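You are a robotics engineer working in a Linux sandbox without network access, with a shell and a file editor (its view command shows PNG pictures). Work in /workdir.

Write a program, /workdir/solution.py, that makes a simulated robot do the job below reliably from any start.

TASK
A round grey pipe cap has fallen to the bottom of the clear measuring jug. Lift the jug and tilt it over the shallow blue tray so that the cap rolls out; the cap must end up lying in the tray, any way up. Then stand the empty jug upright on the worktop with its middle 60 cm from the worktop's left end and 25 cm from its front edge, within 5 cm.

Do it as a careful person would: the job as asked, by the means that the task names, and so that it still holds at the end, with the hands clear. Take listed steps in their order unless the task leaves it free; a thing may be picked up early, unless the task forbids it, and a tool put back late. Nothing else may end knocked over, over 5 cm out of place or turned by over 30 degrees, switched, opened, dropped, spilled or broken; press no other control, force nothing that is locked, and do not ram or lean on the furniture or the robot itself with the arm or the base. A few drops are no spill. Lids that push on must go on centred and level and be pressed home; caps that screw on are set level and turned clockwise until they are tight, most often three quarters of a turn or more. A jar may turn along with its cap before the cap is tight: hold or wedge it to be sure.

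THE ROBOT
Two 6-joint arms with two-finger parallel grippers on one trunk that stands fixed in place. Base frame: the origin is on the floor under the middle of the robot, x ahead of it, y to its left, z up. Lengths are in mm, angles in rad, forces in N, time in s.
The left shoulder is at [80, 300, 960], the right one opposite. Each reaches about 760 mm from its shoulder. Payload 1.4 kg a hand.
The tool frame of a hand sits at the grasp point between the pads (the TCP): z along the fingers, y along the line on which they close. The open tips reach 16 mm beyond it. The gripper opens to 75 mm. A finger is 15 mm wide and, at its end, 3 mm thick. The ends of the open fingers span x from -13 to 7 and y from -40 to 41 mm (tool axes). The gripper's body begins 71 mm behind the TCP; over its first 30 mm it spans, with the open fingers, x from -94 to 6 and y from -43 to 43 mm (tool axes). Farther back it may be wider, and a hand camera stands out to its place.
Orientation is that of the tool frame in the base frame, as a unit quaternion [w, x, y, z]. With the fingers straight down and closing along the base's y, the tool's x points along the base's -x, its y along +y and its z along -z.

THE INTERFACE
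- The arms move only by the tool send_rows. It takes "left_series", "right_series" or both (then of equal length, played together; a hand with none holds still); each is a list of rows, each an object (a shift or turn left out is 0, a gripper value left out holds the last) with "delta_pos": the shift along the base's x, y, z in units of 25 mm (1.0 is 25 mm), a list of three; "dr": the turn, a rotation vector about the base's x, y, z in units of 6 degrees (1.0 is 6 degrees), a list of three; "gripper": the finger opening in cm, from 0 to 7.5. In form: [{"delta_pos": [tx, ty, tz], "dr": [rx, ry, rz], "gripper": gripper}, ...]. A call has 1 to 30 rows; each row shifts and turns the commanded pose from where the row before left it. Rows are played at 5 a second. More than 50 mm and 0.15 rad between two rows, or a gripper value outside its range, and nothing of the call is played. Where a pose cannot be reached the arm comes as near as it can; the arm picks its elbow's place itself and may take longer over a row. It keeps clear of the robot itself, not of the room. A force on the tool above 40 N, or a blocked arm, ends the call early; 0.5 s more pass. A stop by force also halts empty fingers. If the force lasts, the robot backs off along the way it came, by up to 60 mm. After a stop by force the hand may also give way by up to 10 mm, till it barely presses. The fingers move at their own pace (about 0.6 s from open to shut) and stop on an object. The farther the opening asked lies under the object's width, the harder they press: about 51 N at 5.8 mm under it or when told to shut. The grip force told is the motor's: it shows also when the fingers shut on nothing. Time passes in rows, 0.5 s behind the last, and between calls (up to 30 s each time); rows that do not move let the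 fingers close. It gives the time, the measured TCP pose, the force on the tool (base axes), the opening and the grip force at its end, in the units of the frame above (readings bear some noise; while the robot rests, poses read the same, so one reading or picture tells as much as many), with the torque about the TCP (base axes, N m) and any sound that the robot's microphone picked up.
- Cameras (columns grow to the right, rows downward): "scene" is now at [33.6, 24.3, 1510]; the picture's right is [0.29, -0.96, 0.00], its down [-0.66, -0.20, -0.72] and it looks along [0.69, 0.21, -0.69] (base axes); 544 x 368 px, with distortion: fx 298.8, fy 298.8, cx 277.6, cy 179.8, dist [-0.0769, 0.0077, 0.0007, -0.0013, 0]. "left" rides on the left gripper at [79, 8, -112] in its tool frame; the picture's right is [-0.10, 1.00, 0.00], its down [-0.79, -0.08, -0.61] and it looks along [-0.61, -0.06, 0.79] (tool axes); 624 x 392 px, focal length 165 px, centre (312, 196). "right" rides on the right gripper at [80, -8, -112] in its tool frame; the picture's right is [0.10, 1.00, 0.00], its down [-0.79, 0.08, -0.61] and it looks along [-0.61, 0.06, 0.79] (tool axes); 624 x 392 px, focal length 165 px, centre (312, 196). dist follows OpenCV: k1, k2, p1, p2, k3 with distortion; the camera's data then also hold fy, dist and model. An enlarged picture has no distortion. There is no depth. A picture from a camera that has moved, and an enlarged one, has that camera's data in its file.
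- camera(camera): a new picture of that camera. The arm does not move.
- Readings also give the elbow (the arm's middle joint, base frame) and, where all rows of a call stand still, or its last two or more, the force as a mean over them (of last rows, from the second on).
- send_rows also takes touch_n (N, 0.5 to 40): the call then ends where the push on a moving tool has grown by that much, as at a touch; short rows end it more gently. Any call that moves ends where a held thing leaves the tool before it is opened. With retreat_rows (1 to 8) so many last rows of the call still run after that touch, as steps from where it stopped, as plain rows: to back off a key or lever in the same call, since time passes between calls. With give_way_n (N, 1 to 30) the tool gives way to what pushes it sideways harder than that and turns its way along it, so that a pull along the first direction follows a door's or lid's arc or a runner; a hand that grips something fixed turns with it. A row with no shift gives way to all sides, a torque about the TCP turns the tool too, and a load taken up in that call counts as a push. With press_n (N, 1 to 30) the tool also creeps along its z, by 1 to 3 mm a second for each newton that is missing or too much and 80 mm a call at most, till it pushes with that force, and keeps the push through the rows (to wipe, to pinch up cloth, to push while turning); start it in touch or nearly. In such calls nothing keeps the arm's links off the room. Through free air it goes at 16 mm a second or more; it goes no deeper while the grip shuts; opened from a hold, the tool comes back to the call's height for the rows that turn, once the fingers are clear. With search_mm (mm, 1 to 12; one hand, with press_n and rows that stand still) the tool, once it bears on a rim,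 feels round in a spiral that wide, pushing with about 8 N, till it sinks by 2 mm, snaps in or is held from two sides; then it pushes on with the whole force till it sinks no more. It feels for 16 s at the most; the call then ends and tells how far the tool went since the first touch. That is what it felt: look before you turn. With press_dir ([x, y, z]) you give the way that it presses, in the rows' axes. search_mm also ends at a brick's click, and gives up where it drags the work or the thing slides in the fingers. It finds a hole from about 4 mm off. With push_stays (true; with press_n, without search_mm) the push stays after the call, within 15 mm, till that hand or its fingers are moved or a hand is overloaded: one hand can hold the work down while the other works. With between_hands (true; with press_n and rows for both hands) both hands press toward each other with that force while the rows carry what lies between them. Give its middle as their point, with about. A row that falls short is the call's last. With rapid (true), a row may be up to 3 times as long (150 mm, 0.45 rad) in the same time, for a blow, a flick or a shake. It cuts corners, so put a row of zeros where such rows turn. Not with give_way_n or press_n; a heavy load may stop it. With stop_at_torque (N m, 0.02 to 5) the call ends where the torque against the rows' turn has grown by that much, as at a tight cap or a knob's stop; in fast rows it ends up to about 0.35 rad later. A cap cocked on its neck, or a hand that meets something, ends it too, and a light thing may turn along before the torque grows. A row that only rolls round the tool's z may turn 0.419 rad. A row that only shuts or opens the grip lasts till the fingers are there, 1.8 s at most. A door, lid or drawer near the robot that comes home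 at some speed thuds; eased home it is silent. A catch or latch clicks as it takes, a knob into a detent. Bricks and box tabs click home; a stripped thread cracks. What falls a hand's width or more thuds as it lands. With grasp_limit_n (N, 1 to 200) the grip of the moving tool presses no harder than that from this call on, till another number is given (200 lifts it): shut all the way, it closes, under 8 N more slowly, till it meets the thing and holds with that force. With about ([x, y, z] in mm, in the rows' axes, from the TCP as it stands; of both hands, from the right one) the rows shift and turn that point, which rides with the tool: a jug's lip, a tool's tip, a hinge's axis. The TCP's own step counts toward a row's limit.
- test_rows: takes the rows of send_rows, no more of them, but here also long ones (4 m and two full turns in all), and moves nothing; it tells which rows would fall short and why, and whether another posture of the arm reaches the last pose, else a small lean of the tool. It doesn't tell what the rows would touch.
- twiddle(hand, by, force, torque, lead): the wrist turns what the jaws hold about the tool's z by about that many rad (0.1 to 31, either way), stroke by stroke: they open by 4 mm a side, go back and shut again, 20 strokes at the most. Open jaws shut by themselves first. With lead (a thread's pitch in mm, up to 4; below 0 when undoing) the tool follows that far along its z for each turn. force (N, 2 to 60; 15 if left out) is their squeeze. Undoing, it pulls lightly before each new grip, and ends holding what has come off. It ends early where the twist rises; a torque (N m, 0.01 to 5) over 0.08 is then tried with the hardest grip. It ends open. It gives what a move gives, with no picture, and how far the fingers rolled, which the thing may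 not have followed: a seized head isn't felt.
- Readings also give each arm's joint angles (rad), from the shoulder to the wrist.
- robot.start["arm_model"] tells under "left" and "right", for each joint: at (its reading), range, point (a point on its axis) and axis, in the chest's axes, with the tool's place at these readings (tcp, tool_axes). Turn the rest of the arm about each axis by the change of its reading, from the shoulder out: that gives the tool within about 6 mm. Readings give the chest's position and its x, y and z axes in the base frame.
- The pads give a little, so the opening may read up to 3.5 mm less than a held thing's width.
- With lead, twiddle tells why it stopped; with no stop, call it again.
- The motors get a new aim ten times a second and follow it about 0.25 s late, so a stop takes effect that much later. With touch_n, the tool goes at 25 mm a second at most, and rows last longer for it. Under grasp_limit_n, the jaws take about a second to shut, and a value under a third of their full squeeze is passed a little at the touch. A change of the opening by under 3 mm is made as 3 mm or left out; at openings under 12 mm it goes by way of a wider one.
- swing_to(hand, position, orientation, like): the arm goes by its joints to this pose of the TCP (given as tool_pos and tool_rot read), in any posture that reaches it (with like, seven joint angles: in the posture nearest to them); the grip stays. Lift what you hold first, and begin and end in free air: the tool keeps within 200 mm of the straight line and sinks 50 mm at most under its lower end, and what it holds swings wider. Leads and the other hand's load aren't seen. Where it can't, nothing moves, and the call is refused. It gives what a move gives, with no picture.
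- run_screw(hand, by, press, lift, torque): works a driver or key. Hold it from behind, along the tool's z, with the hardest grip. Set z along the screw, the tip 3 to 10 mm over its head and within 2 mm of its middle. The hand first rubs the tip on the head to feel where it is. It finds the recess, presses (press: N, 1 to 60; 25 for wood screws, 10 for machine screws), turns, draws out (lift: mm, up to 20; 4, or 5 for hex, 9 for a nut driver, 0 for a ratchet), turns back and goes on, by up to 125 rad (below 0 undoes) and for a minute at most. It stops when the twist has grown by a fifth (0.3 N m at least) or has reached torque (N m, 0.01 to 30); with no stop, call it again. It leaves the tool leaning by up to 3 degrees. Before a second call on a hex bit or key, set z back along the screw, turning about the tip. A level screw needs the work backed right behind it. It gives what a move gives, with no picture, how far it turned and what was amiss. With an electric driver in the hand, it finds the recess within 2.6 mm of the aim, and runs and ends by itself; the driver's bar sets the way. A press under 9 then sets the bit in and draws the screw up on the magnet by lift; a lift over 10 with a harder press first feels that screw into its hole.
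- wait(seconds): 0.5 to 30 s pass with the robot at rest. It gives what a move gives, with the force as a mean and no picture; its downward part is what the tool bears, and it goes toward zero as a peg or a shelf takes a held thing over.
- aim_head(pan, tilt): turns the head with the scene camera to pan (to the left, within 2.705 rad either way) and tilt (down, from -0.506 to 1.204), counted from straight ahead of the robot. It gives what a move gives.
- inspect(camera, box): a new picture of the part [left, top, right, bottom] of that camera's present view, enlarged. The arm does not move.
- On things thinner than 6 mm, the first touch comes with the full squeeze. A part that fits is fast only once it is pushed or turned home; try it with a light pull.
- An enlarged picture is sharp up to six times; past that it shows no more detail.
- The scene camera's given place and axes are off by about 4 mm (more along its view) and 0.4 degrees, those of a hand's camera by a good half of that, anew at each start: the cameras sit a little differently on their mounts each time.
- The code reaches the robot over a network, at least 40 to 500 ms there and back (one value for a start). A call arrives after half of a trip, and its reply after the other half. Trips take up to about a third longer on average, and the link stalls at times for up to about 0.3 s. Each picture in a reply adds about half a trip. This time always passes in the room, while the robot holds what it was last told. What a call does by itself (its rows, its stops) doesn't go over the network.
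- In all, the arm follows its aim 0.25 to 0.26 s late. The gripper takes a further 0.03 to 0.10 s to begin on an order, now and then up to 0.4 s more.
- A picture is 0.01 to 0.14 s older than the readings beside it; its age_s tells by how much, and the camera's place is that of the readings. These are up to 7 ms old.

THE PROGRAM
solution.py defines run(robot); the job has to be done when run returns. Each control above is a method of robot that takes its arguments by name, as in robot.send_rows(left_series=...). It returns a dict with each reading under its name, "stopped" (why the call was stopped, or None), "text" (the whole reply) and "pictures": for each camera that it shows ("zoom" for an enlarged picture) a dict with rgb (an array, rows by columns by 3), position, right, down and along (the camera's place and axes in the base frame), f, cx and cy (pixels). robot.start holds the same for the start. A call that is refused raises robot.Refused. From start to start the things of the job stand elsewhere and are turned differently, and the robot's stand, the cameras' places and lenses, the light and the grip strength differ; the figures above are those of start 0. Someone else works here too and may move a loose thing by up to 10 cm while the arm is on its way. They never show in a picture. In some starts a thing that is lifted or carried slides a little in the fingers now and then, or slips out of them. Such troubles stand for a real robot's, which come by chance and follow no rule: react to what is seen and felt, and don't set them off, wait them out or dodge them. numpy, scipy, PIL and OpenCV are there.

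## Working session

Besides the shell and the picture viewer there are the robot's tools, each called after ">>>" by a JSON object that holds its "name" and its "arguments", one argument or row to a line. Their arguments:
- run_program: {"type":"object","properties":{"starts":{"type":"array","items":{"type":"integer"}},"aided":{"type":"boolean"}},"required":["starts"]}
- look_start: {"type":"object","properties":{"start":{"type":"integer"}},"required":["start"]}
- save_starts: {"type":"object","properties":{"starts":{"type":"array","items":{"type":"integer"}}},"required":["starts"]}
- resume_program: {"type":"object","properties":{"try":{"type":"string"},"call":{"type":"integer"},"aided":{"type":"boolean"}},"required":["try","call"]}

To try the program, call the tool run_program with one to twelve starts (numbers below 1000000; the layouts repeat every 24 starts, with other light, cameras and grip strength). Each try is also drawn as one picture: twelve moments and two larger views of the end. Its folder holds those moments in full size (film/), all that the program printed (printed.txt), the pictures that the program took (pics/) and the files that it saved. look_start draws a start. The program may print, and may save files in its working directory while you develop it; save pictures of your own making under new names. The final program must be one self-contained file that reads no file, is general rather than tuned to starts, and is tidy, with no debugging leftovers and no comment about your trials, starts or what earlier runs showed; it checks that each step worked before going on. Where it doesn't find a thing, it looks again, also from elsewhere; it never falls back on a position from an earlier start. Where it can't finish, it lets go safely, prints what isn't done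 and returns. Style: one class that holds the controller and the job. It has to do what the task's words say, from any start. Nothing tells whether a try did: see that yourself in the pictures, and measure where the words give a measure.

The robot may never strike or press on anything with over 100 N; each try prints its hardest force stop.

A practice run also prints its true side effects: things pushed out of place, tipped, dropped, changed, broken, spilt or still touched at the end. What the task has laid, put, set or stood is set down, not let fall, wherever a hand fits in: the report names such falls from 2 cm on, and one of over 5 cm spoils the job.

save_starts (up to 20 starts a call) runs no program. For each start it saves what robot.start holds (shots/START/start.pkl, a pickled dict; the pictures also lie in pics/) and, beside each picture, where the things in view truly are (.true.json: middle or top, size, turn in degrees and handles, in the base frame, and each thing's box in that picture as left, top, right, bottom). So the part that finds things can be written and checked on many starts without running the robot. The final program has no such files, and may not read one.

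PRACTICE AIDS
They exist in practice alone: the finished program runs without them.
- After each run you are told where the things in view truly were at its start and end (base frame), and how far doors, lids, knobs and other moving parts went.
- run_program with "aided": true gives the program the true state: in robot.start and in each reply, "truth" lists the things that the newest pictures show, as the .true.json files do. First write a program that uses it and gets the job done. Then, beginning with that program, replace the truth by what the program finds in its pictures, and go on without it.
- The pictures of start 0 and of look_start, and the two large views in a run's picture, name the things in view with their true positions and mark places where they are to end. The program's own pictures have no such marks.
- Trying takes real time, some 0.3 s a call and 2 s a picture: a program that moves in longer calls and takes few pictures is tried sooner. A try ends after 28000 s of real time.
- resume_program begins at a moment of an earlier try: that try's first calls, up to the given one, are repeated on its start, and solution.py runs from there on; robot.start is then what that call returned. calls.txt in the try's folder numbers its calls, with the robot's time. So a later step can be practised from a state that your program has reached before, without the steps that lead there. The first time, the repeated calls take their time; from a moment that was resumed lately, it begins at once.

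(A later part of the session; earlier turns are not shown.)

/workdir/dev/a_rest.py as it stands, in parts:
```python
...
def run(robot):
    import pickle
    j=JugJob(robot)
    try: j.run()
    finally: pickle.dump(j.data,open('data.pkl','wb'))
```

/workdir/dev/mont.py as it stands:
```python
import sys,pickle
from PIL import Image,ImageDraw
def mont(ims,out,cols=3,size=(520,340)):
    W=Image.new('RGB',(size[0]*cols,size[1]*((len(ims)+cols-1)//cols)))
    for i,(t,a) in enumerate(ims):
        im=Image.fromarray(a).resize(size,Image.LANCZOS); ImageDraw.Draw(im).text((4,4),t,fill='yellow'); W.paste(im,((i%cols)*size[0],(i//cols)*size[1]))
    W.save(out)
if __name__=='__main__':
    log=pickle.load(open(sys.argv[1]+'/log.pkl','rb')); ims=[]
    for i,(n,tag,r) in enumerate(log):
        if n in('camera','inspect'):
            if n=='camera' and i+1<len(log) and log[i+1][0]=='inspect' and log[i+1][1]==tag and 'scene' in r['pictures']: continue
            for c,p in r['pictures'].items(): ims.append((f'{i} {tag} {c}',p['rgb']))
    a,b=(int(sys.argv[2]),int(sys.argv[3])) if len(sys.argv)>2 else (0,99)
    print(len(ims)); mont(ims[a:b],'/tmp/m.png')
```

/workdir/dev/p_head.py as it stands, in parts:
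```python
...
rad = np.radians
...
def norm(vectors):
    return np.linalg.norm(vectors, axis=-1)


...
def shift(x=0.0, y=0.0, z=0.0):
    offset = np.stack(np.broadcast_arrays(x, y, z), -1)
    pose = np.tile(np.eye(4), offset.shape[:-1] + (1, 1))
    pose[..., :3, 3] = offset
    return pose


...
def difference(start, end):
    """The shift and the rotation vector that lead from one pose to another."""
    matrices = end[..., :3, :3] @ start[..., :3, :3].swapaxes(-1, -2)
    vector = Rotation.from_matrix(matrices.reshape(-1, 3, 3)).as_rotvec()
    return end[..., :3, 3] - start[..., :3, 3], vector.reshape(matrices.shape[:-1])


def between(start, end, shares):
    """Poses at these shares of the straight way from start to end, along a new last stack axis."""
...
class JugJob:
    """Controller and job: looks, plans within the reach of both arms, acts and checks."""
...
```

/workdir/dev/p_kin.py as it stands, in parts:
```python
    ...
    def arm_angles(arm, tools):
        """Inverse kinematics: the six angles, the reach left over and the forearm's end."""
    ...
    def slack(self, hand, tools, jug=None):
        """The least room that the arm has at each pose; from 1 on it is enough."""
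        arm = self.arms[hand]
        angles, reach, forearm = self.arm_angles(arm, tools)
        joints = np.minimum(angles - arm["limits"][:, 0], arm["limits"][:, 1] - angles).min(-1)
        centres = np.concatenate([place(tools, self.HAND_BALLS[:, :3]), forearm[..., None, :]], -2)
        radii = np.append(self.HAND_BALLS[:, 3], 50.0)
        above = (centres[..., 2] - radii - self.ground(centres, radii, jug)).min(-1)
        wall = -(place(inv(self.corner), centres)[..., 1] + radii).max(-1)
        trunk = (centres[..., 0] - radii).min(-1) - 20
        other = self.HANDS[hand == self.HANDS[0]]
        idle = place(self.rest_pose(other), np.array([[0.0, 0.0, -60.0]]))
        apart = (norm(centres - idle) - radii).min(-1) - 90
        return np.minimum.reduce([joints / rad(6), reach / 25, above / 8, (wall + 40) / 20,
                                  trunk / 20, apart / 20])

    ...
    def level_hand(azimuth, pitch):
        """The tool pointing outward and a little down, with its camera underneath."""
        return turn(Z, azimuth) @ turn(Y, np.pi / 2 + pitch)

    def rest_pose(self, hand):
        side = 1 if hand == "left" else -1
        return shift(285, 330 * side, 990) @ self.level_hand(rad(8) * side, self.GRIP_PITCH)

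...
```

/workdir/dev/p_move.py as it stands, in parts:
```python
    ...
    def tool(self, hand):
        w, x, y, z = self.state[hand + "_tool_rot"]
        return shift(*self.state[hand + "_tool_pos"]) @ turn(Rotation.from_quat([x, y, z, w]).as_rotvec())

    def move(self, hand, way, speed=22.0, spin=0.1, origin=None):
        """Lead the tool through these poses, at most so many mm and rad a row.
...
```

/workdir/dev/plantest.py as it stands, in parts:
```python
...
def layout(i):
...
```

>>> {"name": "run_program", "arguments": {
  "starts": [0,8],
  "aided": true
}}

```text
start 0: the program crashed; ended at 3 s after 1 calls; force stops 0; side effects: none; picture: runs/005_start0/film.png
truly, at the start (base frame, mm): measuring jug middle [530.0, -35.0, 978.0], turned -90.0 degrees; blue parts tray middle [548.0, 166.0, 916.0], turned 5.0 degrees; long worktop top [640.0, -250.0, 906.0], turned -90.0 degrees; pipe end cap middle [530.0, -20.0, 926.0], turned -90.0 degrees; parts tray top [548.0, 166.0, 910.0], turned 5.0 degrees; microfibre cloth middle [588.0, -461.0, 922.0], its own corners [[632.0, -389.0, 909.0], [670.0, -484.0, 913.0], [606.0, -581.0, 922.0], [578.0, -415.0, 931.0]], 43% lying open; far left unit top drawer middle [616.0, 191.0, 759.0], slid to 0.0 (shut 0.0, open 420.0); inner left unit top drawer middle [607.0, -485.0, 759.0], slid to 0.0 (shut 0.0, open 420.0)
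truly, at the end (base frame, mm): measuring jug middle [530.0, -35.0, 978.0], turned -90.0 degrees; blue parts tray middle [548.0, 166.0, 916.0], turned 5.0 degrees; long worktop top [640.0, -250.0, 906.0], turned -90.0 degrees; pipe end cap middle [530.0, -20.0, 926.0], turned -90.0 degrees; parts tray top [548.0, 166.0, 910.0], turned 5.0 degrees; microfibre cloth middle [588.0, -461.0, 922.0], its own corners [[632.0, -389.0, 909.0], [670.0, -484.0, 913.0], [606.0, -581.0, 922.0], [578.0, -415.0, 931.0]], 43% lying open; far left unit top drawer middle [616.0, 191.0, 759.0], slid to 0.0 (shut 0.0, open 420.0); inner left unit top drawer middle [607.0, -485.0, 759.0], slid to 0.0 (shut 0.0, open 420.0)
truly, parts that move: far left unit top drawer slides from 0 (shut) to 420 (open) mm: 0 at the start, 0 to 0 on the way, 0 at the end; inner left unit top drawer slides from 0 (shut) to 420 (open) mm: 0 at the start, 0 to 0 on the way, 0 at the end
Traceback (most recent call last):
  File "solution.py", line 503, in run
    try: j.run()
         ~~~~~^^
  File "solution.py", line 476, in run
    s.move(h,[up,s.rest_pose(h)],speed=30,spin=0.12)
    ~~~~~~^^^^^^^^^^^^^^^^^^^^^^^^^^^^^^^^^^^^^^^^^^
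  File "solution.py", line 351, in move
    raise self.Setback(f"the {hand} arm did not get through: {reply['stopped'] or 'out of reach'}")
<run_path>.JugJob.Setback: the right arm did not get through: out of reach

start 8: the program crashed; ended at 4 s after 1 calls; force stops 0; side effects: none; picture: runs/005_start8/film.png
truly, at the start (base frame, mm): measuring jug middle [530.0, 56.0, 978.0], turned -90.0 degrees; blue parts tray middle [646.0, 291.0, 916.0], turned -38.0 degrees; long worktop top [640.0, -300.0, 906.0], turned -90.0 degrees; pipe end cap middle [530.0, 71.0, 926.0], turned -90.0 degrees; parts tray top [646.0, 291.0, 910.0], turned -38.0 degrees; microfibre cloth middle [588.0, -511.0, 922.0], its own corners [[632.0, -439.0, 909.0], [670.0, -534.0, 913.0], [606.0, -631.0, 922.0], [578.0, -465.0, 931.0]], 43% lying open; far left unit top drawer middle [616.0, 141.0, 759.0], slid to 0.0 (shut 0.0, open 420.0); inner left unit top drawer middle [607.0, -535.0, 759.0], slid to 0.0 (shut 0.0, open 420.0)
truly, at the end (base frame, mm): measuring jug middle [530.0, 56.0, 978.0], turned -90.0 degrees; blue parts tray middle [646.0, 291.0, 916.0], turned -38.0 degrees; long worktop top [640.0, -300.0, 906.0], turned -90.0 degrees; pipe end cap middle [530.0, 71.0, 926.0], turned -90.0 degrees; parts tray top [646.0, 291.0, 910.0], turned -38.0 degrees; microfibre cloth middle [588.0, -511.0, 922.0], its own corners [[632.0, -439.0, 909.0], [670.0, -534.0, 913.0], [606.0, -631.0, 922.0], [578.0, -465.0, 931.0]], 43% lying open; far left unit top drawer middle [616.0, 141.0, 759.0], slid to 0.0 (shut 0.0, open 420.0)
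truly, parts that move: far left unit top drawer slides from 0 (shut) to 420 (open) mm: 0 at the start, 0 to 0 on the way, 0 at the end; inner left unit top drawer slides from 0 (shut) to 420 (open) mm: 0 at the start, 0 to 0 on the way, 0 at the end
Traceback (most recent call last):
  File "solution.py", line 503, in run
    try: j.run()
         ~~~~~^^
  File "solution.py", line 476, in run
    s.move(h,[up,s.rest_pose(h)],speed=30,spin=0.12)
    ~~~~~~^^^^^^^^^^^^^^^^^^^^^^^^^^^^^^^^^^^^^^^^^^
  File "solution.py", line 351, in move
    raise self.Setback(f"the {hand} arm did not get through: {reply['stopped'] or 'out of reach'}")
<run_path>.JugJob.Setback: the right arm did not get through: out of reach
```

```bash
cd /workdir && cat runs/005_start0/calls.txt; cat > dev/pt3.py <<'EOF'
import sys; sys.path.insert(0,'/workdir/dev')
from plantest import *
np.set_printoptions(precision=1,suppress=True,linewidth=200)
j=layout(0); h='right'; t=j.tool(h); up=shift(z=975-t[2,3])@t
T=between(up,j.rest_pose(h),np.linspace(0,1,8))
ang,reach,fo=j.arm_angles(j.arms[h],T); L=j.arms[h]['limits']; print(np.degrees(L))
print(np.c_[np.degrees(ang),reach,fo])
EOF
python3 dev/pt3.py
```

```text
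1 3.2 s send_rows
[[-148.   173. ]
 [ -28.   178. ]
 [ -11.8  161.2]
 [-101.8   74.2]
 [ -88.    88. ]
 [-118.   118. ]]
[[   0.    86.2   88.   -88.     0.3   -0.2  144.9  349.6 -299.9 1215.4]
 [  -0.7   95.5   95.9  -80.1   -0.3    0.1  170.2  306.8 -302.7 1221.3]
 [  -1.3  105.   103.7  -72.3   -0.9    0.4  197.2  263.9 -304.7 1220.7]
 [  -2.1  114.6  111.5  -64.7   -1.4    0.5  225.5  222.  -305.9 1213.7]
 [  -3.   124.3  119.3  -57.3   -1.7    0.5  255.   182.2 -306.3 1200.3]
 [  -4.1  134.3  127.   -50.2   -1.8    0.5  285.5  145.6 -306.  1181.2]
 [  -5.4  144.6  134.6  -43.4   -1.5    0.4  316.7  113.  -304.9 1156.8]
 [  -7.1  155.4  142.1  -37.3   -0.8    0.4  348.3   85.2 -303.  1127.9]]
```

```bash
cd /workdir && cat > dev/a_t.py <<'EOF'
    def camera_mount(self, hand): return None
def run(robot):
    s=JugJob(robot)
    for h in s.HANDS:
        t=s.tool(h); up=shift(z=975-t[2,3])@t
        try: s.move(h,[up,s.rest_pose(h)],speed=30,spin=0.12)
        except s.Setback: print([l for l in s.state['text'].split('\n') if 'reach' in l],s.state[h+'_tool_pos'],s.state[h+'_joint angles'],s.state[h+'_elbow'])
    h='right'; t=s.tool(h)
    for x,y,z,az,p in [(300,-300,980,0,24),(285,-300,990,0,24),(285,-330,990,0,24),(260,-300,990,0,24),(230,-300,990,0,24),(260,-150,1007,0,24),(260,-50,1007,0,24),(260,-245,1007,0,24),(300,-330,1000,-8,24),(300,-330,1000,-8,40),(262,-145,976,0,24),(330,0,976,0,24),(300,-400,990,-20,24)]:
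        T=shift(x,y,z)@s.level_hand(rad(az),rad(p)); d,v=difference(t,T)
        r=robot.test_rows(right_series=[dict(delta_pos=(d/25).tolist(),dr=(v/rad(6)).tolist())])
        print((x,y,z,az,p),np.degrees(s.arm_angles(s.arms[h],T)[0]).round(),r['text'][:170])
EOF
cat dev/p_head.py dev/p_kin.py dev/p_move.py dev/a_t.py > solution.py
```

```text
(no output)
```

>>> {"name": "run_program", "arguments": {
  "starts": [0],
  "aided": true
}}

```text
start 0: the program ran to its end; ended at 8 s after 15 calls; force stops 0; side effects: none; picture: runs/006_start0/film.png
truly, at the start (base frame, mm): measuring jug middle [530.0, -35.0, 978.0], turned -90.0 degrees; blue parts tray middle [548.0, 166.0, 916.0], turned 5.0 degrees; long worktop top [640.0, -250.0, 906.0], turned -90.0 degrees; pipe end cap middle [530.0, -20.0, 926.0], turned -90.0 degrees; parts tray top [548.0, 166.0, 910.0], turned 5.0 degrees; microfibre cloth middle [588.0, -461.0, 922.0], its own corners [[632.0, -389.0, 909.0], [670.0, -484.0, 913.0], [606.0, -581.0, 922.0], [578.0, -415.0, 931.0]], 43% lying open; far left unit top drawer middle [616.0, 191.0, 759.0], slid to 0.0 (shut 0.0, open 420.0); inner left unit top drawer middle [607.0, -485.0, 759.0], slid to 0.0 (shut 0.0, open 420.0)
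truly, at the end (base frame, mm): measuring jug middle [530.0, -35.0, 978.0], turned -90.0 degrees; blue parts tray middle [548.0, 166.0, 916.0], turned 5.0 degrees; long worktop top [640.0, -250.0, 906.0], turned -90.0 degrees; pipe end cap middle [530.0, -20.0, 926.0], turned -90.0 degrees; parts tray top [548.0, 166.0, 910.0], turned 5.0 degrees; microfibre cloth middle [588.0, -461.0, 922.0], its own corners [[632.0, -389.0, 909.0], [670.0, -484.0, 913.0], [606.0, -581.0, 922.0], [578.0, -415.0, 931.0]], 43% lying open; far left unit top drawer middle [616.0, 191.0, 759.0], slid to 0.0 (shut 0.0, open 420.0); inner left unit top drawer middle [607.0, -485.0, 759.0], slid to 0.0 (shut 0.0, open 420.0)
truly, parts that move: far left unit top drawer slides from 0 (shut) to 420 (open) mm: 0 at the start, 0 to 0 on the way, 0 at the end; inner left unit top drawer slides from 0 (shut) to 420 (open) mm: 0 at the start, 0 to 0 on the way, 0 at the end
 990.4] [-0.096, -0.969, 0.0, 2.588, 0.525, 1.595, 0.009] [-136.9, -281.0, 1110.0]
["left hand out of reach, approached as far as the arm can: row 13 (row 13: the arm would meet the robot's body; short by 3.0 mm and 0.087 rad)"] [286.2, 327.6, 989.5] [-0.101, -1.03, 0.0, 2.639, 0.48, 1.599, 0.003] [-145.1, 278.8, 1096.1]
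(300, -300, 980, 0, 24) [ -0. 151. 144. -31.   0.  -0.] every row is in reach
(285, -300, 990, 0, 24) [ -0. 156. 142. -38.   0.  -0.] right hand would fall short: row 1 (row 1: the arm would meet the robot's body; short by 25.0 mm and 0.209 rad; no clear posture reaches the last pose from here; it does 
(285, -330, 990, 0, 24) [-18. 154. 142. -38.  17.  -8.] right hand would fall short: row 1 (row 1: the arm would meet the robot's body; short by 5.0 mm and 0.192 rad; another posture of the arm reaches the last pose)
(260, -300, 990, 0, 24) [ -0. 164. 142. -47.   0.  -0.] right hand would fall short: row 1 (row 1: the arm would meet the robot's body; short by 36.0 mm and 0.209 rad; no clear posture reaches the last pose from here; it does 
(230, -300, 990, 0, 24) [ -0. 174. 140. -57.   0.  -0.] right hand would fall short: row 1 (row 1: the arm would meet the robot's body; short by 62.0 mm and 0.209 rad; no clear posture reaches the last pose from here; it does 
(260, -150, 1007, 0, 24) [ 66. 127. 127. -47. -57.  43.] right hand would fall short: row 1 (row 1: the arm would meet the robot's body; short by 178.0 mm and 0.192 rad; another posture of the arm reaches the last pose)
(260, -50, 1007, 0, 24) [ 75. 100. 110. -51. -62.  57.] right hand would fall short: row 1 (row 1: the arm would meet the robot's body; short by 277.0 mm and 0.192 rad; another posture of the arm reaches the last pose)
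(260, -245, 1007, 0, 24) [ 40. 154. 136. -48. -36.  19.] right hand would fall short: row 1 (row 1: the arm would meet the robot's body; short by 86.0 mm and 0.209 rad; no clear posture reaches the last pose from here; it does 
(300, -330, 1000, -8, 24) [ -6. 150. 139. -34.  -2.   1.] every row is in reach
(300, -330, 1000, -8, 40) [ -7. 134. 125. -49.  -1.   1.] every row is in reach
(262, -145, 976, 0, 24) [ 66. 125. 133. -39. -57.  43.] right hand would fall short: row 1 (row 1: the arm would meet the robot's body; short by 182.0 mm and 0.192 rad; another posture of the arm reaches the last pose)
(330, 0, 976, 0, 24) [ 66.  85. 105. -27. -56.  42.] every row is in reach
(300, -400, 990, -20, 24) [-25. 144. 141. -27.   5.  -2.] every row is in reach
```

```bash
cd /workdir && python3 - <<'EOF'
s=open('dev/p_kin.py').read()
s=s.replace("""        trunk = (centres[..., 0] - radii).min(-1) - 20
""","""        shoulder = (norm(centres - arm["base"] - X * arm["offset"]) - radii).min(-1) - 62
        trunk = (norm(centres[..., :2]) - radii).min(-1) - 80
""").replace("trunk / 20, apart / 20]","shoulder / 10, trunk / 20, apart / 20]")
s=s.replace("shift(285, 330 * side, 990) @ self.level_hand(rad(8) * side, self.GRIP_PITCH)","shift(315, 335 * side, 985) @ self.level_hand(rad(8) * side, rad(20))")
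open('dev/p_kin.py','w').write(s)
EOF
cat dev/p_head.py dev/p_kin.py dev/p_move.py dev/a_rest.py > solution.py; python3 dev/plantest.py | cut -c1-150 | awk '{print $1,$3,$5,$6,$7,$8}' | tr '\n' ';'
```

```text
0 r+1 3.2 pour 1.8 80>190;1 l+1 3.0 pour 2.5 90>140;2 r+1 3.2 pour 2.1 110>190;3 l+1 2.0 pour 1.6 100>130;4 r+1 3.2 pour 1.6 90>180;5 r+1 3.2 pour 2.0 130>180;6 l+1 3.2 pour 2.5 90>150;7 l+1 3.2 pour 2.3 100>150;8 l+1 3.2 pour 2.6 80>150;9 r+1 3.2 pour 2.0 100>190;10 r+1 3.2 relay 3.0 [540.;11 l+1 1.9 pour 2.3 100>140;12 r+1 3.2 pour 1.4 90>190;13 r+1 1.0 pour 2.4 100>190;14 r+1 3.2 relay 2.0 [560.;15 l+1 2.8 pour 2.5 80>140;16 r+1 3.2 pour 2.1 100>180;17 r+1 3.2 pour 2.1 120>190;18 r+1 3.2 pour 2.2 100>200;19 l+1 2.0 pour 1.7 100>140;20 r+1 3.2 relay 2.0 [560.;21 r+1 3.2 pour 1.2 90>180;22 l+1 2.3 pour 1.9 90>140;23 r+1 3.2 relay 3.2 [550.;
```

>>> {"name": "run_program", "arguments": {
  "starts": [0,8],
  "aided": true
}}

```text
start 0: the program ran to its end; ended at 74 s after 63 calls; force stops 0; side effects: none; picture: runs/007_start0/film.png
truly, at the start (base frame, mm): measuring jug middle [530.0, -35.0, 978.0], turned -90.0 degrees; blue parts tray middle [548.0, 166.0, 916.0], turned 5.0 degrees; long worktop top [640.0, -250.0, 906.0], turned -90.0 degrees; pipe end cap middle [530.0, -20.0, 926.0], turned -90.0 degrees; parts tray top [548.0, 166.0, 910.0], turned 5.0 degrees; microfibre cloth middle [588.0, -461.0, 922.0], its own corners [[632.0, -389.0, 909.0], [670.0, -484.0, 913.0], [606.0, -581.0, 922.0], [578.0, -415.0, 931.0]], 43% lying open; far left unit top drawer middle [616.0, 191.0, 759.0], slid to 0.0 (shut 0.0, open 420.0); inner left unit top drawer middle [607.0, -485.0, 759.0], slid to 0.0 (shut 0.0, open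 420.0)
truly, at the end (base frame, mm): measuring jug middle [635.0, -106.0, 978.0], turned -81.0 degrees; blue parts tray middle [547.0, 166.0, 916.0], turned 5.0 degrees; long worktop top [640.0, -250.0, 906.0], turned -90.0 degrees; pipe end cap middle [500.0, 177.0, 931.0], turned 95.0 degrees; parts tray top [547.0, 166.0, 910.0], turned 5.0 degrees; microfibre cloth middle [588.0, -461.0, 922.0], its own corners [[632.0, -389.0, 909.0], [670.0, -484.0, 913.0], [606.0, -581.0, 922.0], [578.0, -415.0, 931.0]], 43% lying open; far left unit top drawer middle [616.0, 191.0, 759.0], slid to 0.0 (shut 0.0, open 420.0); inner left unit top drawer middle [607.0, -485.0, 759.0], slid to 0.0 (shut 0.0, open 420.0)
truly, parts that move: far left unit top drawer slides from 0 (shut) to 420 (open) mm: 0 at the start, 0 to 0 on the way, 0 at the end; inner left unit top drawer slides from 0 (shut) to 420 (open) mm: 0 at the start, 0 to 0 on the way, 0 at the end
.0, 930.0], 5) pred-true [ 0. -0.  2.] tilt 4
29 lifted 9.1 ([536.0, -35.0, 1001.0], -87.0, 2) cap ([534.0, -22.0, 948.0], 2) pred-true [-0. -1.  2.] tilt 1
pour 2.074355895496727 [280. 360.]
31 carry 9.1 ([580.0, -16.0, 1010.0], -81.0, 1) cap ([578.0, -1.0, 958.0], 1) pred-true [ 1. -2.  2.] tilt 2
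34 tilt 9.1 ([597.0, -11.0, 1019.0], -73.0, 30) cap ([593.0, -3.0, 953.0], 30) pred-true [ 1. -2.  3.] tilt 30
36 tilt 9.1 ([625.0, 38.0, 1009.0], -54.0, 59) cap ([635.0, 18.0, 946.0], 64) pred-true [ 2. -2.  6.] tilt 59
39 tilt 9.1 ([635.0, 111.0, 1015.0], -18.0, 86) cap ([675.0, 85.0, 969.0], 91) pred-true [-3.  3. 12.] tilt 86
42 88 9.1 ([634.0, 108.0, 1009.0], -3.0, 88) cap ([674.0, 79.0, 965.0], 93) pred-true [-1.  0. 12.] tilt 88
44 t92 9.1 ([631.0, 118.0, 1012.0], 78.0, 91) cap ([675.0, 92.0, 971.0], 95) pred-true [-3.  3. 13.] tilt 91
46 t96 9.1 ([628.0, 132.0, 1019.0], 141.0, 95) cap ([677.0, 109.0, 981.0], 100) pred-true [-2. -0. 13.] tilt 96
48 t100 9.1 ([627.0, 139.0, 1024.0], 151.0, 99) cap ([679.0, 119.0, 989.0], 103) pred-true [-2. -1. 12.] tilt 99
50 t104 9.1 ([622.0, 150.0, 1028.0], 161.0, 103) cap ([663.0, 138.0, 993.0], 107) pred-true [-3. -2. 13.] tilt 104
52 t108 9.1 ([618.0, 157.0, 1039.0], 170.0, 107) cap ([500.0, 177.0, 931.0], 90) pred-true [-3. -2. 12.] tilt 108
55 back 9.1 ([632.0, 85.0, 1015.0], -20.0, 83) cap ([500.0, 177.0, 931.0], 90) pred-true [-0. -0. 12.] tilt 83
58 back 9.1 ([609.0, -2.0, 1034.0], -73.0, 43) cap ([500.0, 177.0, 931.0], 90) pred-true [ 0. -1. 10.] tilt 42
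61 back 9.1 ([577.0, -21.0, 1000.0], -83.0, 3) cap ([500.0, 177.0, 931.0], 90) pred-true [ 1. -2.  9.] tilt 2
stand 3.173051608840524 [628.61081458 -92.12153798] -80.00000000000003
63 carry 9.1 ([630.0, -107.0, 1006.0], -82.0, 1) cap ([500.0, 177.0, 931.0], 90) pred-true [-1. -2.  8.] tilt 2
64 hover 9.1 ([632.0, -108.0, 994.0], -81.0, 1) cap ([500.0, 177.0, 931.0], 90) pred-true [-2. -1.  8.] tilt 0
lead [array([ 6.77,  5.37, 18.05]), array([ 0.03, -0.05,  0.  ])]
67 down 9.1 ([634.0, -107.0, 979.0], -81.0, 0) cap ([500.0, 177.0, 931.0], 90) pred-true [-1. -0.  6.] tilt 1
  read-rest [array([ 1.75, -0.58,  6.8 ]), array([ 0.  , -0.01,  0.  ])]
68 open 42.2 ([635.0, -106.0, 978.0], -81.0, 0) cap ([500.0, 177.0, 931.0], 90) 
  read-rest [array([ 1.95, -0.88,  4.5 ]), array([ 0.  , -0.01, -0.  ])]
71 away 42.2 ([635.0, -106.0, 978.0], -81.0, 0) cap ([500.0, 177.0, 931.0], 90) 
73 look None ([635.0, -106.0, 978.0], -81.0, 0) cap ([500.0, 177.0, 931.0], 90) 
DONE

start 8: the program ran to its end; ended at 140 s after 95 calls; force stops 0; side effects: none; picture: runs/007_start8/film.png
truly, at the start (base frame, mm): measuring jug middle [530.0, 56.0, 978.0], turned -90.0 degrees; blue parts tray middle [646.0, 291.0, 916.0], turned -38.0 degrees; long worktop top [640.0, -300.0, 906.0], turned -90.0 degrees; pipe end cap middle [530.0, 71.0, 926.0], turned -90.0 degrees; parts tray top [646.0, 291.0, 910.0], turned -38.0 degrees; microfibre cloth middle [588.0, -511.0, 922.0], its own corners [[632.0, -439.0, 909.0], [670.0, -534.0, 913.0], [606.0, -631.0, 922.0], [578.0, -465.0, 931.0]], 43% lying open; far left unit top drawer middle [616.0, 141.0, 759.0], slid to 0.0 (shut 0.0, open 420.0); inner left unit top drawer middle [607.0, -535.0, 759.0], slid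 to 0.0 (shut 0.0, open 420.0)
truly, at the end (base frame, mm): measuring jug middle [629.0, -159.0, 978.0], turned -99.0 degrees; blue parts tray middle [646.0, 292.0, 916.0], turned -39.0 degrees; long worktop top [640.0, -300.0, 906.0], turned -90.0 degrees; pipe end cap middle [627.0, 320.0, 931.0], turned 102.0 degrees; parts tray top [646.0, 292.0, 910.0], turned -39.0 degrees; microfibre cloth middle [588.0, -511.0, 922.0], its own corners [[632.0, -439.0, 909.0], [670.0, -534.0, 913.0], [606.0, -631.0, 922.0], [578.0, -465.0, 931.0]], 43% lying open; far left unit top drawer middle [616.0, 141.0, 759.0], slid to 0.0 (shut 0.0, open 420.0); inner left unit top drawer middle [607.0, -535.0, 759.0], slid to 0.0 (shut 0.0, open 420.0)
truly, parts that move: far left unit top drawer slides from 0 (shut) to 420 (open) mm: 0 at the start, 0 to 0 on the way, 0 at the end; inner left unit top drawer slides from 0 (shut) to 420 (open) mm: 0 at the start, 0 to 0 on the way, 0 at the end; far left unit second drawer slides from 0 (shut) to 420 (open) mm: 0 at the start, 0 to 0 on the way, 0 at the end
1608840524 [580. 120.] -100.0
76 carry 9.4 ([578.0, 106.0, 981.0], -101.0, 1) cap ([627.0, 320.0, 931.0], 90) pred-true [ 0. -3.  8.] tilt 2
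77 hover 9.4 ([575.0, 106.0, 992.0], -101.0, 1) cap ([627.0, 320.0, 931.0], 90) pred-true [ 1. -1.  8.] tilt 0
lead [array([ 3.04, -0.08, 27.39]), array([-0.02, -0.06,  0.01])]
81 down 9.4 ([578.0, 105.0, 981.0], -101.0, 3) cap ([627.0, 320.0, 931.0], 90) pred-true [ 1. -1.  5.] tilt 1
  read-rest [array([ 1.55, -0.81,  7.2 ]), array([-0.  , -0.02, -0.  ])]
84 open 42.4 ([581.0, 106.0, 978.0], -102.0, 0) cap ([627.0, 320.0, 931.0], 90) 
  read-rest [array([ 0.85, -1.61,  8.1 ]), array([-0.  , -0.02, -0.01])]
87 away 42.4 ([581.0, 107.0, 978.0], -102.0, 0) cap ([627.0, 320.0, 931.0], 90) 
90 look None ([581.0, 107.0, 978.0], -102.0, 0) cap ([627.0, 320.0, 931.0], 90) 
grip right 1
98 staging 42.1 ([581.0, 107.0, 978.0], -102.0, 0) cap ([627.0, 320.0, 931.0], 90) 
103 close 42.1 ([581.0, 107.0, 978.0], -102.0, 0) cap ([627.0, 320.0, 931.0], 90) 
111 at 42.1 ([586.0, 108.0, 978.0], -99.0, 0) cap ([627.0, 320.0, 931.0], 90) 
113 shut 9.1 ([587.0, 109.0, 979.0], -100.0, 0) cap ([627.0, 320.0, 931.0], 90) pred-true [ 0.  0. -0.] tilt 0
116 lift 9.1 ([582.0, 104.0, 996.0], -99.0, 4) cap ([627.0, 320.0, 931.0], 90) pred-true [-0. -0.  2.] tilt 4
119 lifted 9.1 ([588.0, 110.0, 995.0], -100.0, 1) cap ([627.0, 320.0, 931.0], 90) pred-true [-0. -1.  3.] tilt 0
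stand 1.5539320792654825 [ 631.38918542 -142.12153798] -100.0
122 carry 9.1 ([602.0, 18.0, 1004.0], -100.0, 1) cap ([627.0, 320.0, 931.0], 90) pred-true [-1.  1.  1.] tilt 0
124 carry 9.1 ([615.0, -68.0, 1005.0], -100.0, 1) cap ([627.0, 320.0, 931.0], 90) pred-true [-1.  1. -1.] tilt 1
126 carry 9.1 ([630.0, -157.0, 1005.0], -100.0, 1) cap ([627.0, 320.0, 931.0], 90) pred-true [-1.  2. -2.] tilt 1
126 hover 9.1 ([630.0, -157.0, 1005.0], -100.0, 1) cap ([627.0, 320.0, 931.0], 90) pred-true [-1.  2. -2.] tilt 1
lead [array([ 5.67,  1.26, 27.4 ]), array([ 0.04, -0.08, -0.  ])]
130 down 9.1 ([629.0, -159.0, 979.0], -100.0, 1) cap ([627.0, 320.0, 931.0], 90) pred-true [-2.  3. -3.] tilt 0
  read-rest [array([-1.68,  1.19, -1.5 ]), array([-0.01,  0.01,  0.01])]
132 open 42.1 ([629.0, -159.0, 978.0], -99.0, 0) cap ([627.0, 320.0, 931.0], 90) 
  read-rest [array([-0.68,  0.29, -1.5 ]), array([-0.01,  0.  ,  0.  ])]
136 away 42.1 ([629.0, -159.0, 978.0], -99.0, 0) cap ([627.0, 320.0, 931.0], 90) 
138 look None ([629.0, -159.0, 978.0], -99.0, 0) cap ([627.0, 320.0, 931.0], 90) 
DONE
```

```bash
cd /workdir && head -9 runs/007_start0/printed.txt; sed -n 1,22p runs/007_start8/printed.txt; cat > dev/show.py <<'EOF'
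import sys,pickle; sys.path.insert(0,'/workdir/dev')
from mont import mont
D=pickle.load(open(sys.argv[1]+'/data.pkl','rb'))
tags=sys.argv[2].split(',')
ims=[(f"{i} {d['tag']} {d['cam']} t={d['time']:.0f}",d['pic']['rgb']) for i,d in enumerate(D) if d['tag'] in tags or str(i) in tags]
mont(ims[:12],'/tmp/m.png',3,(480,310))
EOF
python3 dev/show.py runs/007_start0 0,work,staging,close,shut,t88,out,hover
```

```text
11 look None ([530.0, -35.0, 978.0], -90.0, 0) cap ([530.0, -20.0, 926.0], 0) 
grip right 1
16 staging 42.2 ([530.0, -35.0, 978.0], -90.0, 0) cap ([530.0, -20.0, 926.0], 0) 
18 close 42.2 ([530.0, -35.0, 978.0], -90.0, 0) cap ([530.0, -20.0, 926.0], 0) 
25 at 42.2 ([535.0, -32.0, 978.0], -87.0, 0) cap ([534.0, -17.0, 926.0], 0) 
26 shut 9.5 ([536.0, -35.0, 979.0], -87.0, 0) cap ([535.0, -20.0, 926.0], 0) pred-true [ 0.  0. -0.] tilt 0
28 lift 9.1 ([530.0, -38.0, 983.0], -87.0, 5) cap ([526.0, -26.0, 930.0], 5) pred-true [ 0. -0.  2.] tilt 4
29 lifted 9.1 ([536.0, -35.0, 1001.0], -87.0, 2) cap ([534.0, -22.0, 948.0], 2) pred-true [-0. -1.  2.] tilt 1
pour 2.074355895496727 [280. 360.]
13 look None ([530.0, 56.0, 978.0], -90.0, 0) cap ([530.0, 71.0, 926.0], 0) 
grip left 1
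21 staging 42.1 ([530.0, 56.0, 978.0], -90.0, 0) cap ([530.0, 71.0, 926.0], 0) 
26 close 42.1 ([530.0, 56.0, 978.0], -90.0, 0) cap ([530.0, 71.0, 926.0], 0) 
33 at 42.1 ([534.0, 59.0, 979.0], -88.0, 0) cap ([533.0, 73.0, 926.0], 0) 
35 shut 9.4 ([535.0, 57.0, 979.0], -87.0, 0) cap ([534.0, 71.0, 926.0], 0) pred-true [ 0.  0. -0.] tilt 0
37 lift 9.4 ([534.0, 56.0, 996.0], -88.0, 3) cap ([531.0, 72.0, 944.0], 3) pred-true [0. 1. 1.] tilt 2
40 lifted 9.4 ([535.0, 57.0, 1001.0], -87.0, 0) cap ([534.0, 71.0, 949.0], 0) pred-true [ 1. -0.  1.] tilt 0
pour 2.5143913660779793 [260. 320.]
42 carry 9.4 ([607.0, 111.0, 998.0], -99.0, 2) cap ([607.0, 124.0, 945.0], 2) pred-true [ 1. -1.  2.] tilt 1
47 tilt 9.4 ([626.0, 110.0, 1013.0], -94.0, 30) cap ([625.0, 120.0, 947.0], 30) pred-true [ 3. -2.  3.] tilt 29
49 tilt 9.4 ([659.0, 141.0, 1031.0], -82.0, 60) cap ([663.0, 119.0, 969.0], 65) pred-true [ 4. -3.  3.] tilt 60
52 tilt 9.4 ([685.0, 203.0, 1011.0], -32.0, 87) cap ([705.0, 159.0, 966.0], 92) pred-true [ 4. -3.  7.] tilt 87
55 88 9.4 ([686.0, 203.0, 1013.0], -25.0, 88) cap ([706.0, 158.0, 969.0], 93) pred-true [ 3. -3.  8.] tilt 88
58 t92 9.4 ([686.0, 211.0, 1018.0], 62.0, 91) cap ([709.0, 165.0, 976.0], 96) pred-true [ 3. -4.  8.] tilt 91
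60 t96 9.4 ([689.0, 220.0, 1027.0], 114.0, 95) cap ([717.0, 174.0, 990.0], 101) pred-true [ 3. -4.  9.] tilt 96
62 t100 9.4 ([689.0, 226.0, 1030.0], 117.0, 100) cap ([722.0, 179.0, 997.0], 105) pred-true [ 4. -2.  9.] tilt 100
65 t104 9.4 ([690.0, 237.0, 1041.0], 128.0, 104) cap ([622.0, 341.0, 931.0], 90) pred-true [ 3. -5.  8.] tilt 104
68 back 9.4 ([675.0, 191.0, 1030.0], -54.0, 82) cap ([627.0, 320.0, 931.0], 90) pred-true [ 4. -7.  7.] tilt 82
71 back 9.4 ([634.0, 116.0, 1030.0], -94.0, 42) cap ([627.0, 320.0, 931.0], 90) pred-true [ 2. -4.  5.] tilt 41
74 back 9.4 ([613.0, 108.0, 1024.0], -103.0, 2) cap ([627.0, 320.0, 931.0], 90) pred-true [ 1. -2.  4.] tilt 1
relay
```

View /tmp/m.png

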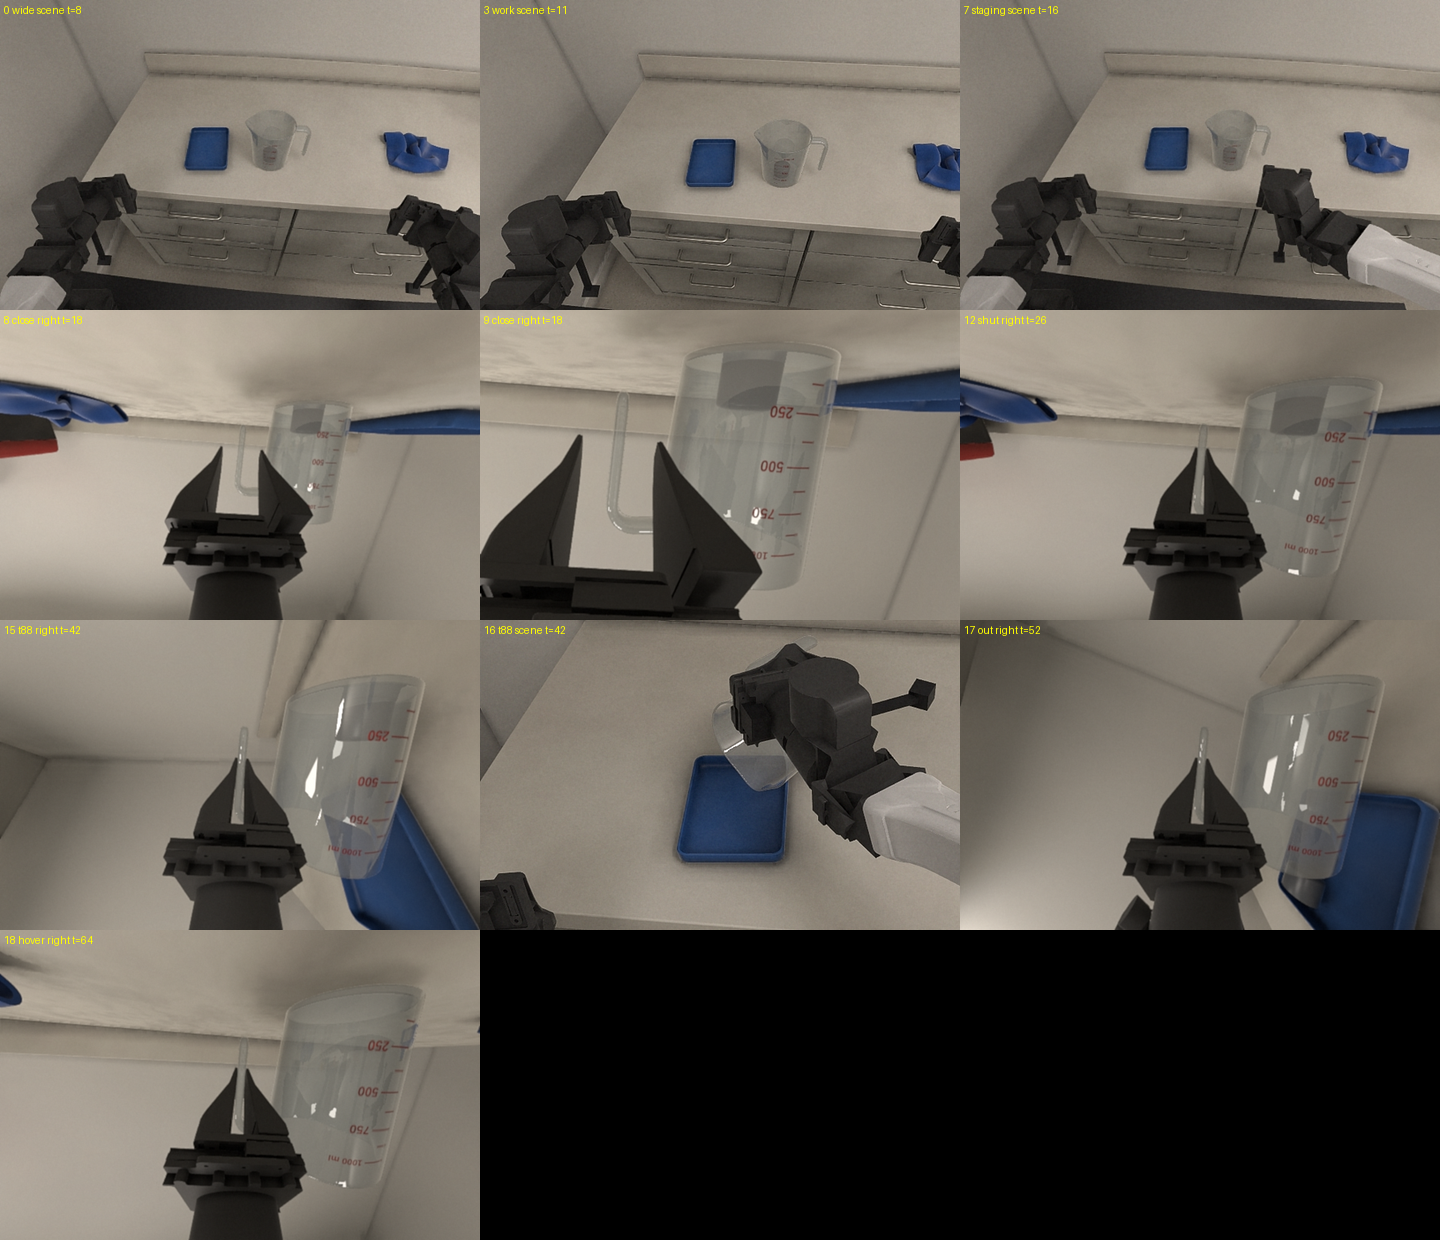

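```bash
cd /workdir && python3 - <<'EOF'
s=open('dev/a_rest.py').read()
s=s.replace("    import pickle\n","    import pickle,sys\n    sys.stdout=open('log.txt','w',buffering=1)\n")
open('dev/a_rest.py','w').write(s)
EOF
cat dev/p_head.py dev/p_kin.py dev/p_move.py dev/a_rest.py > solution.py
```

```text
(no output)
```

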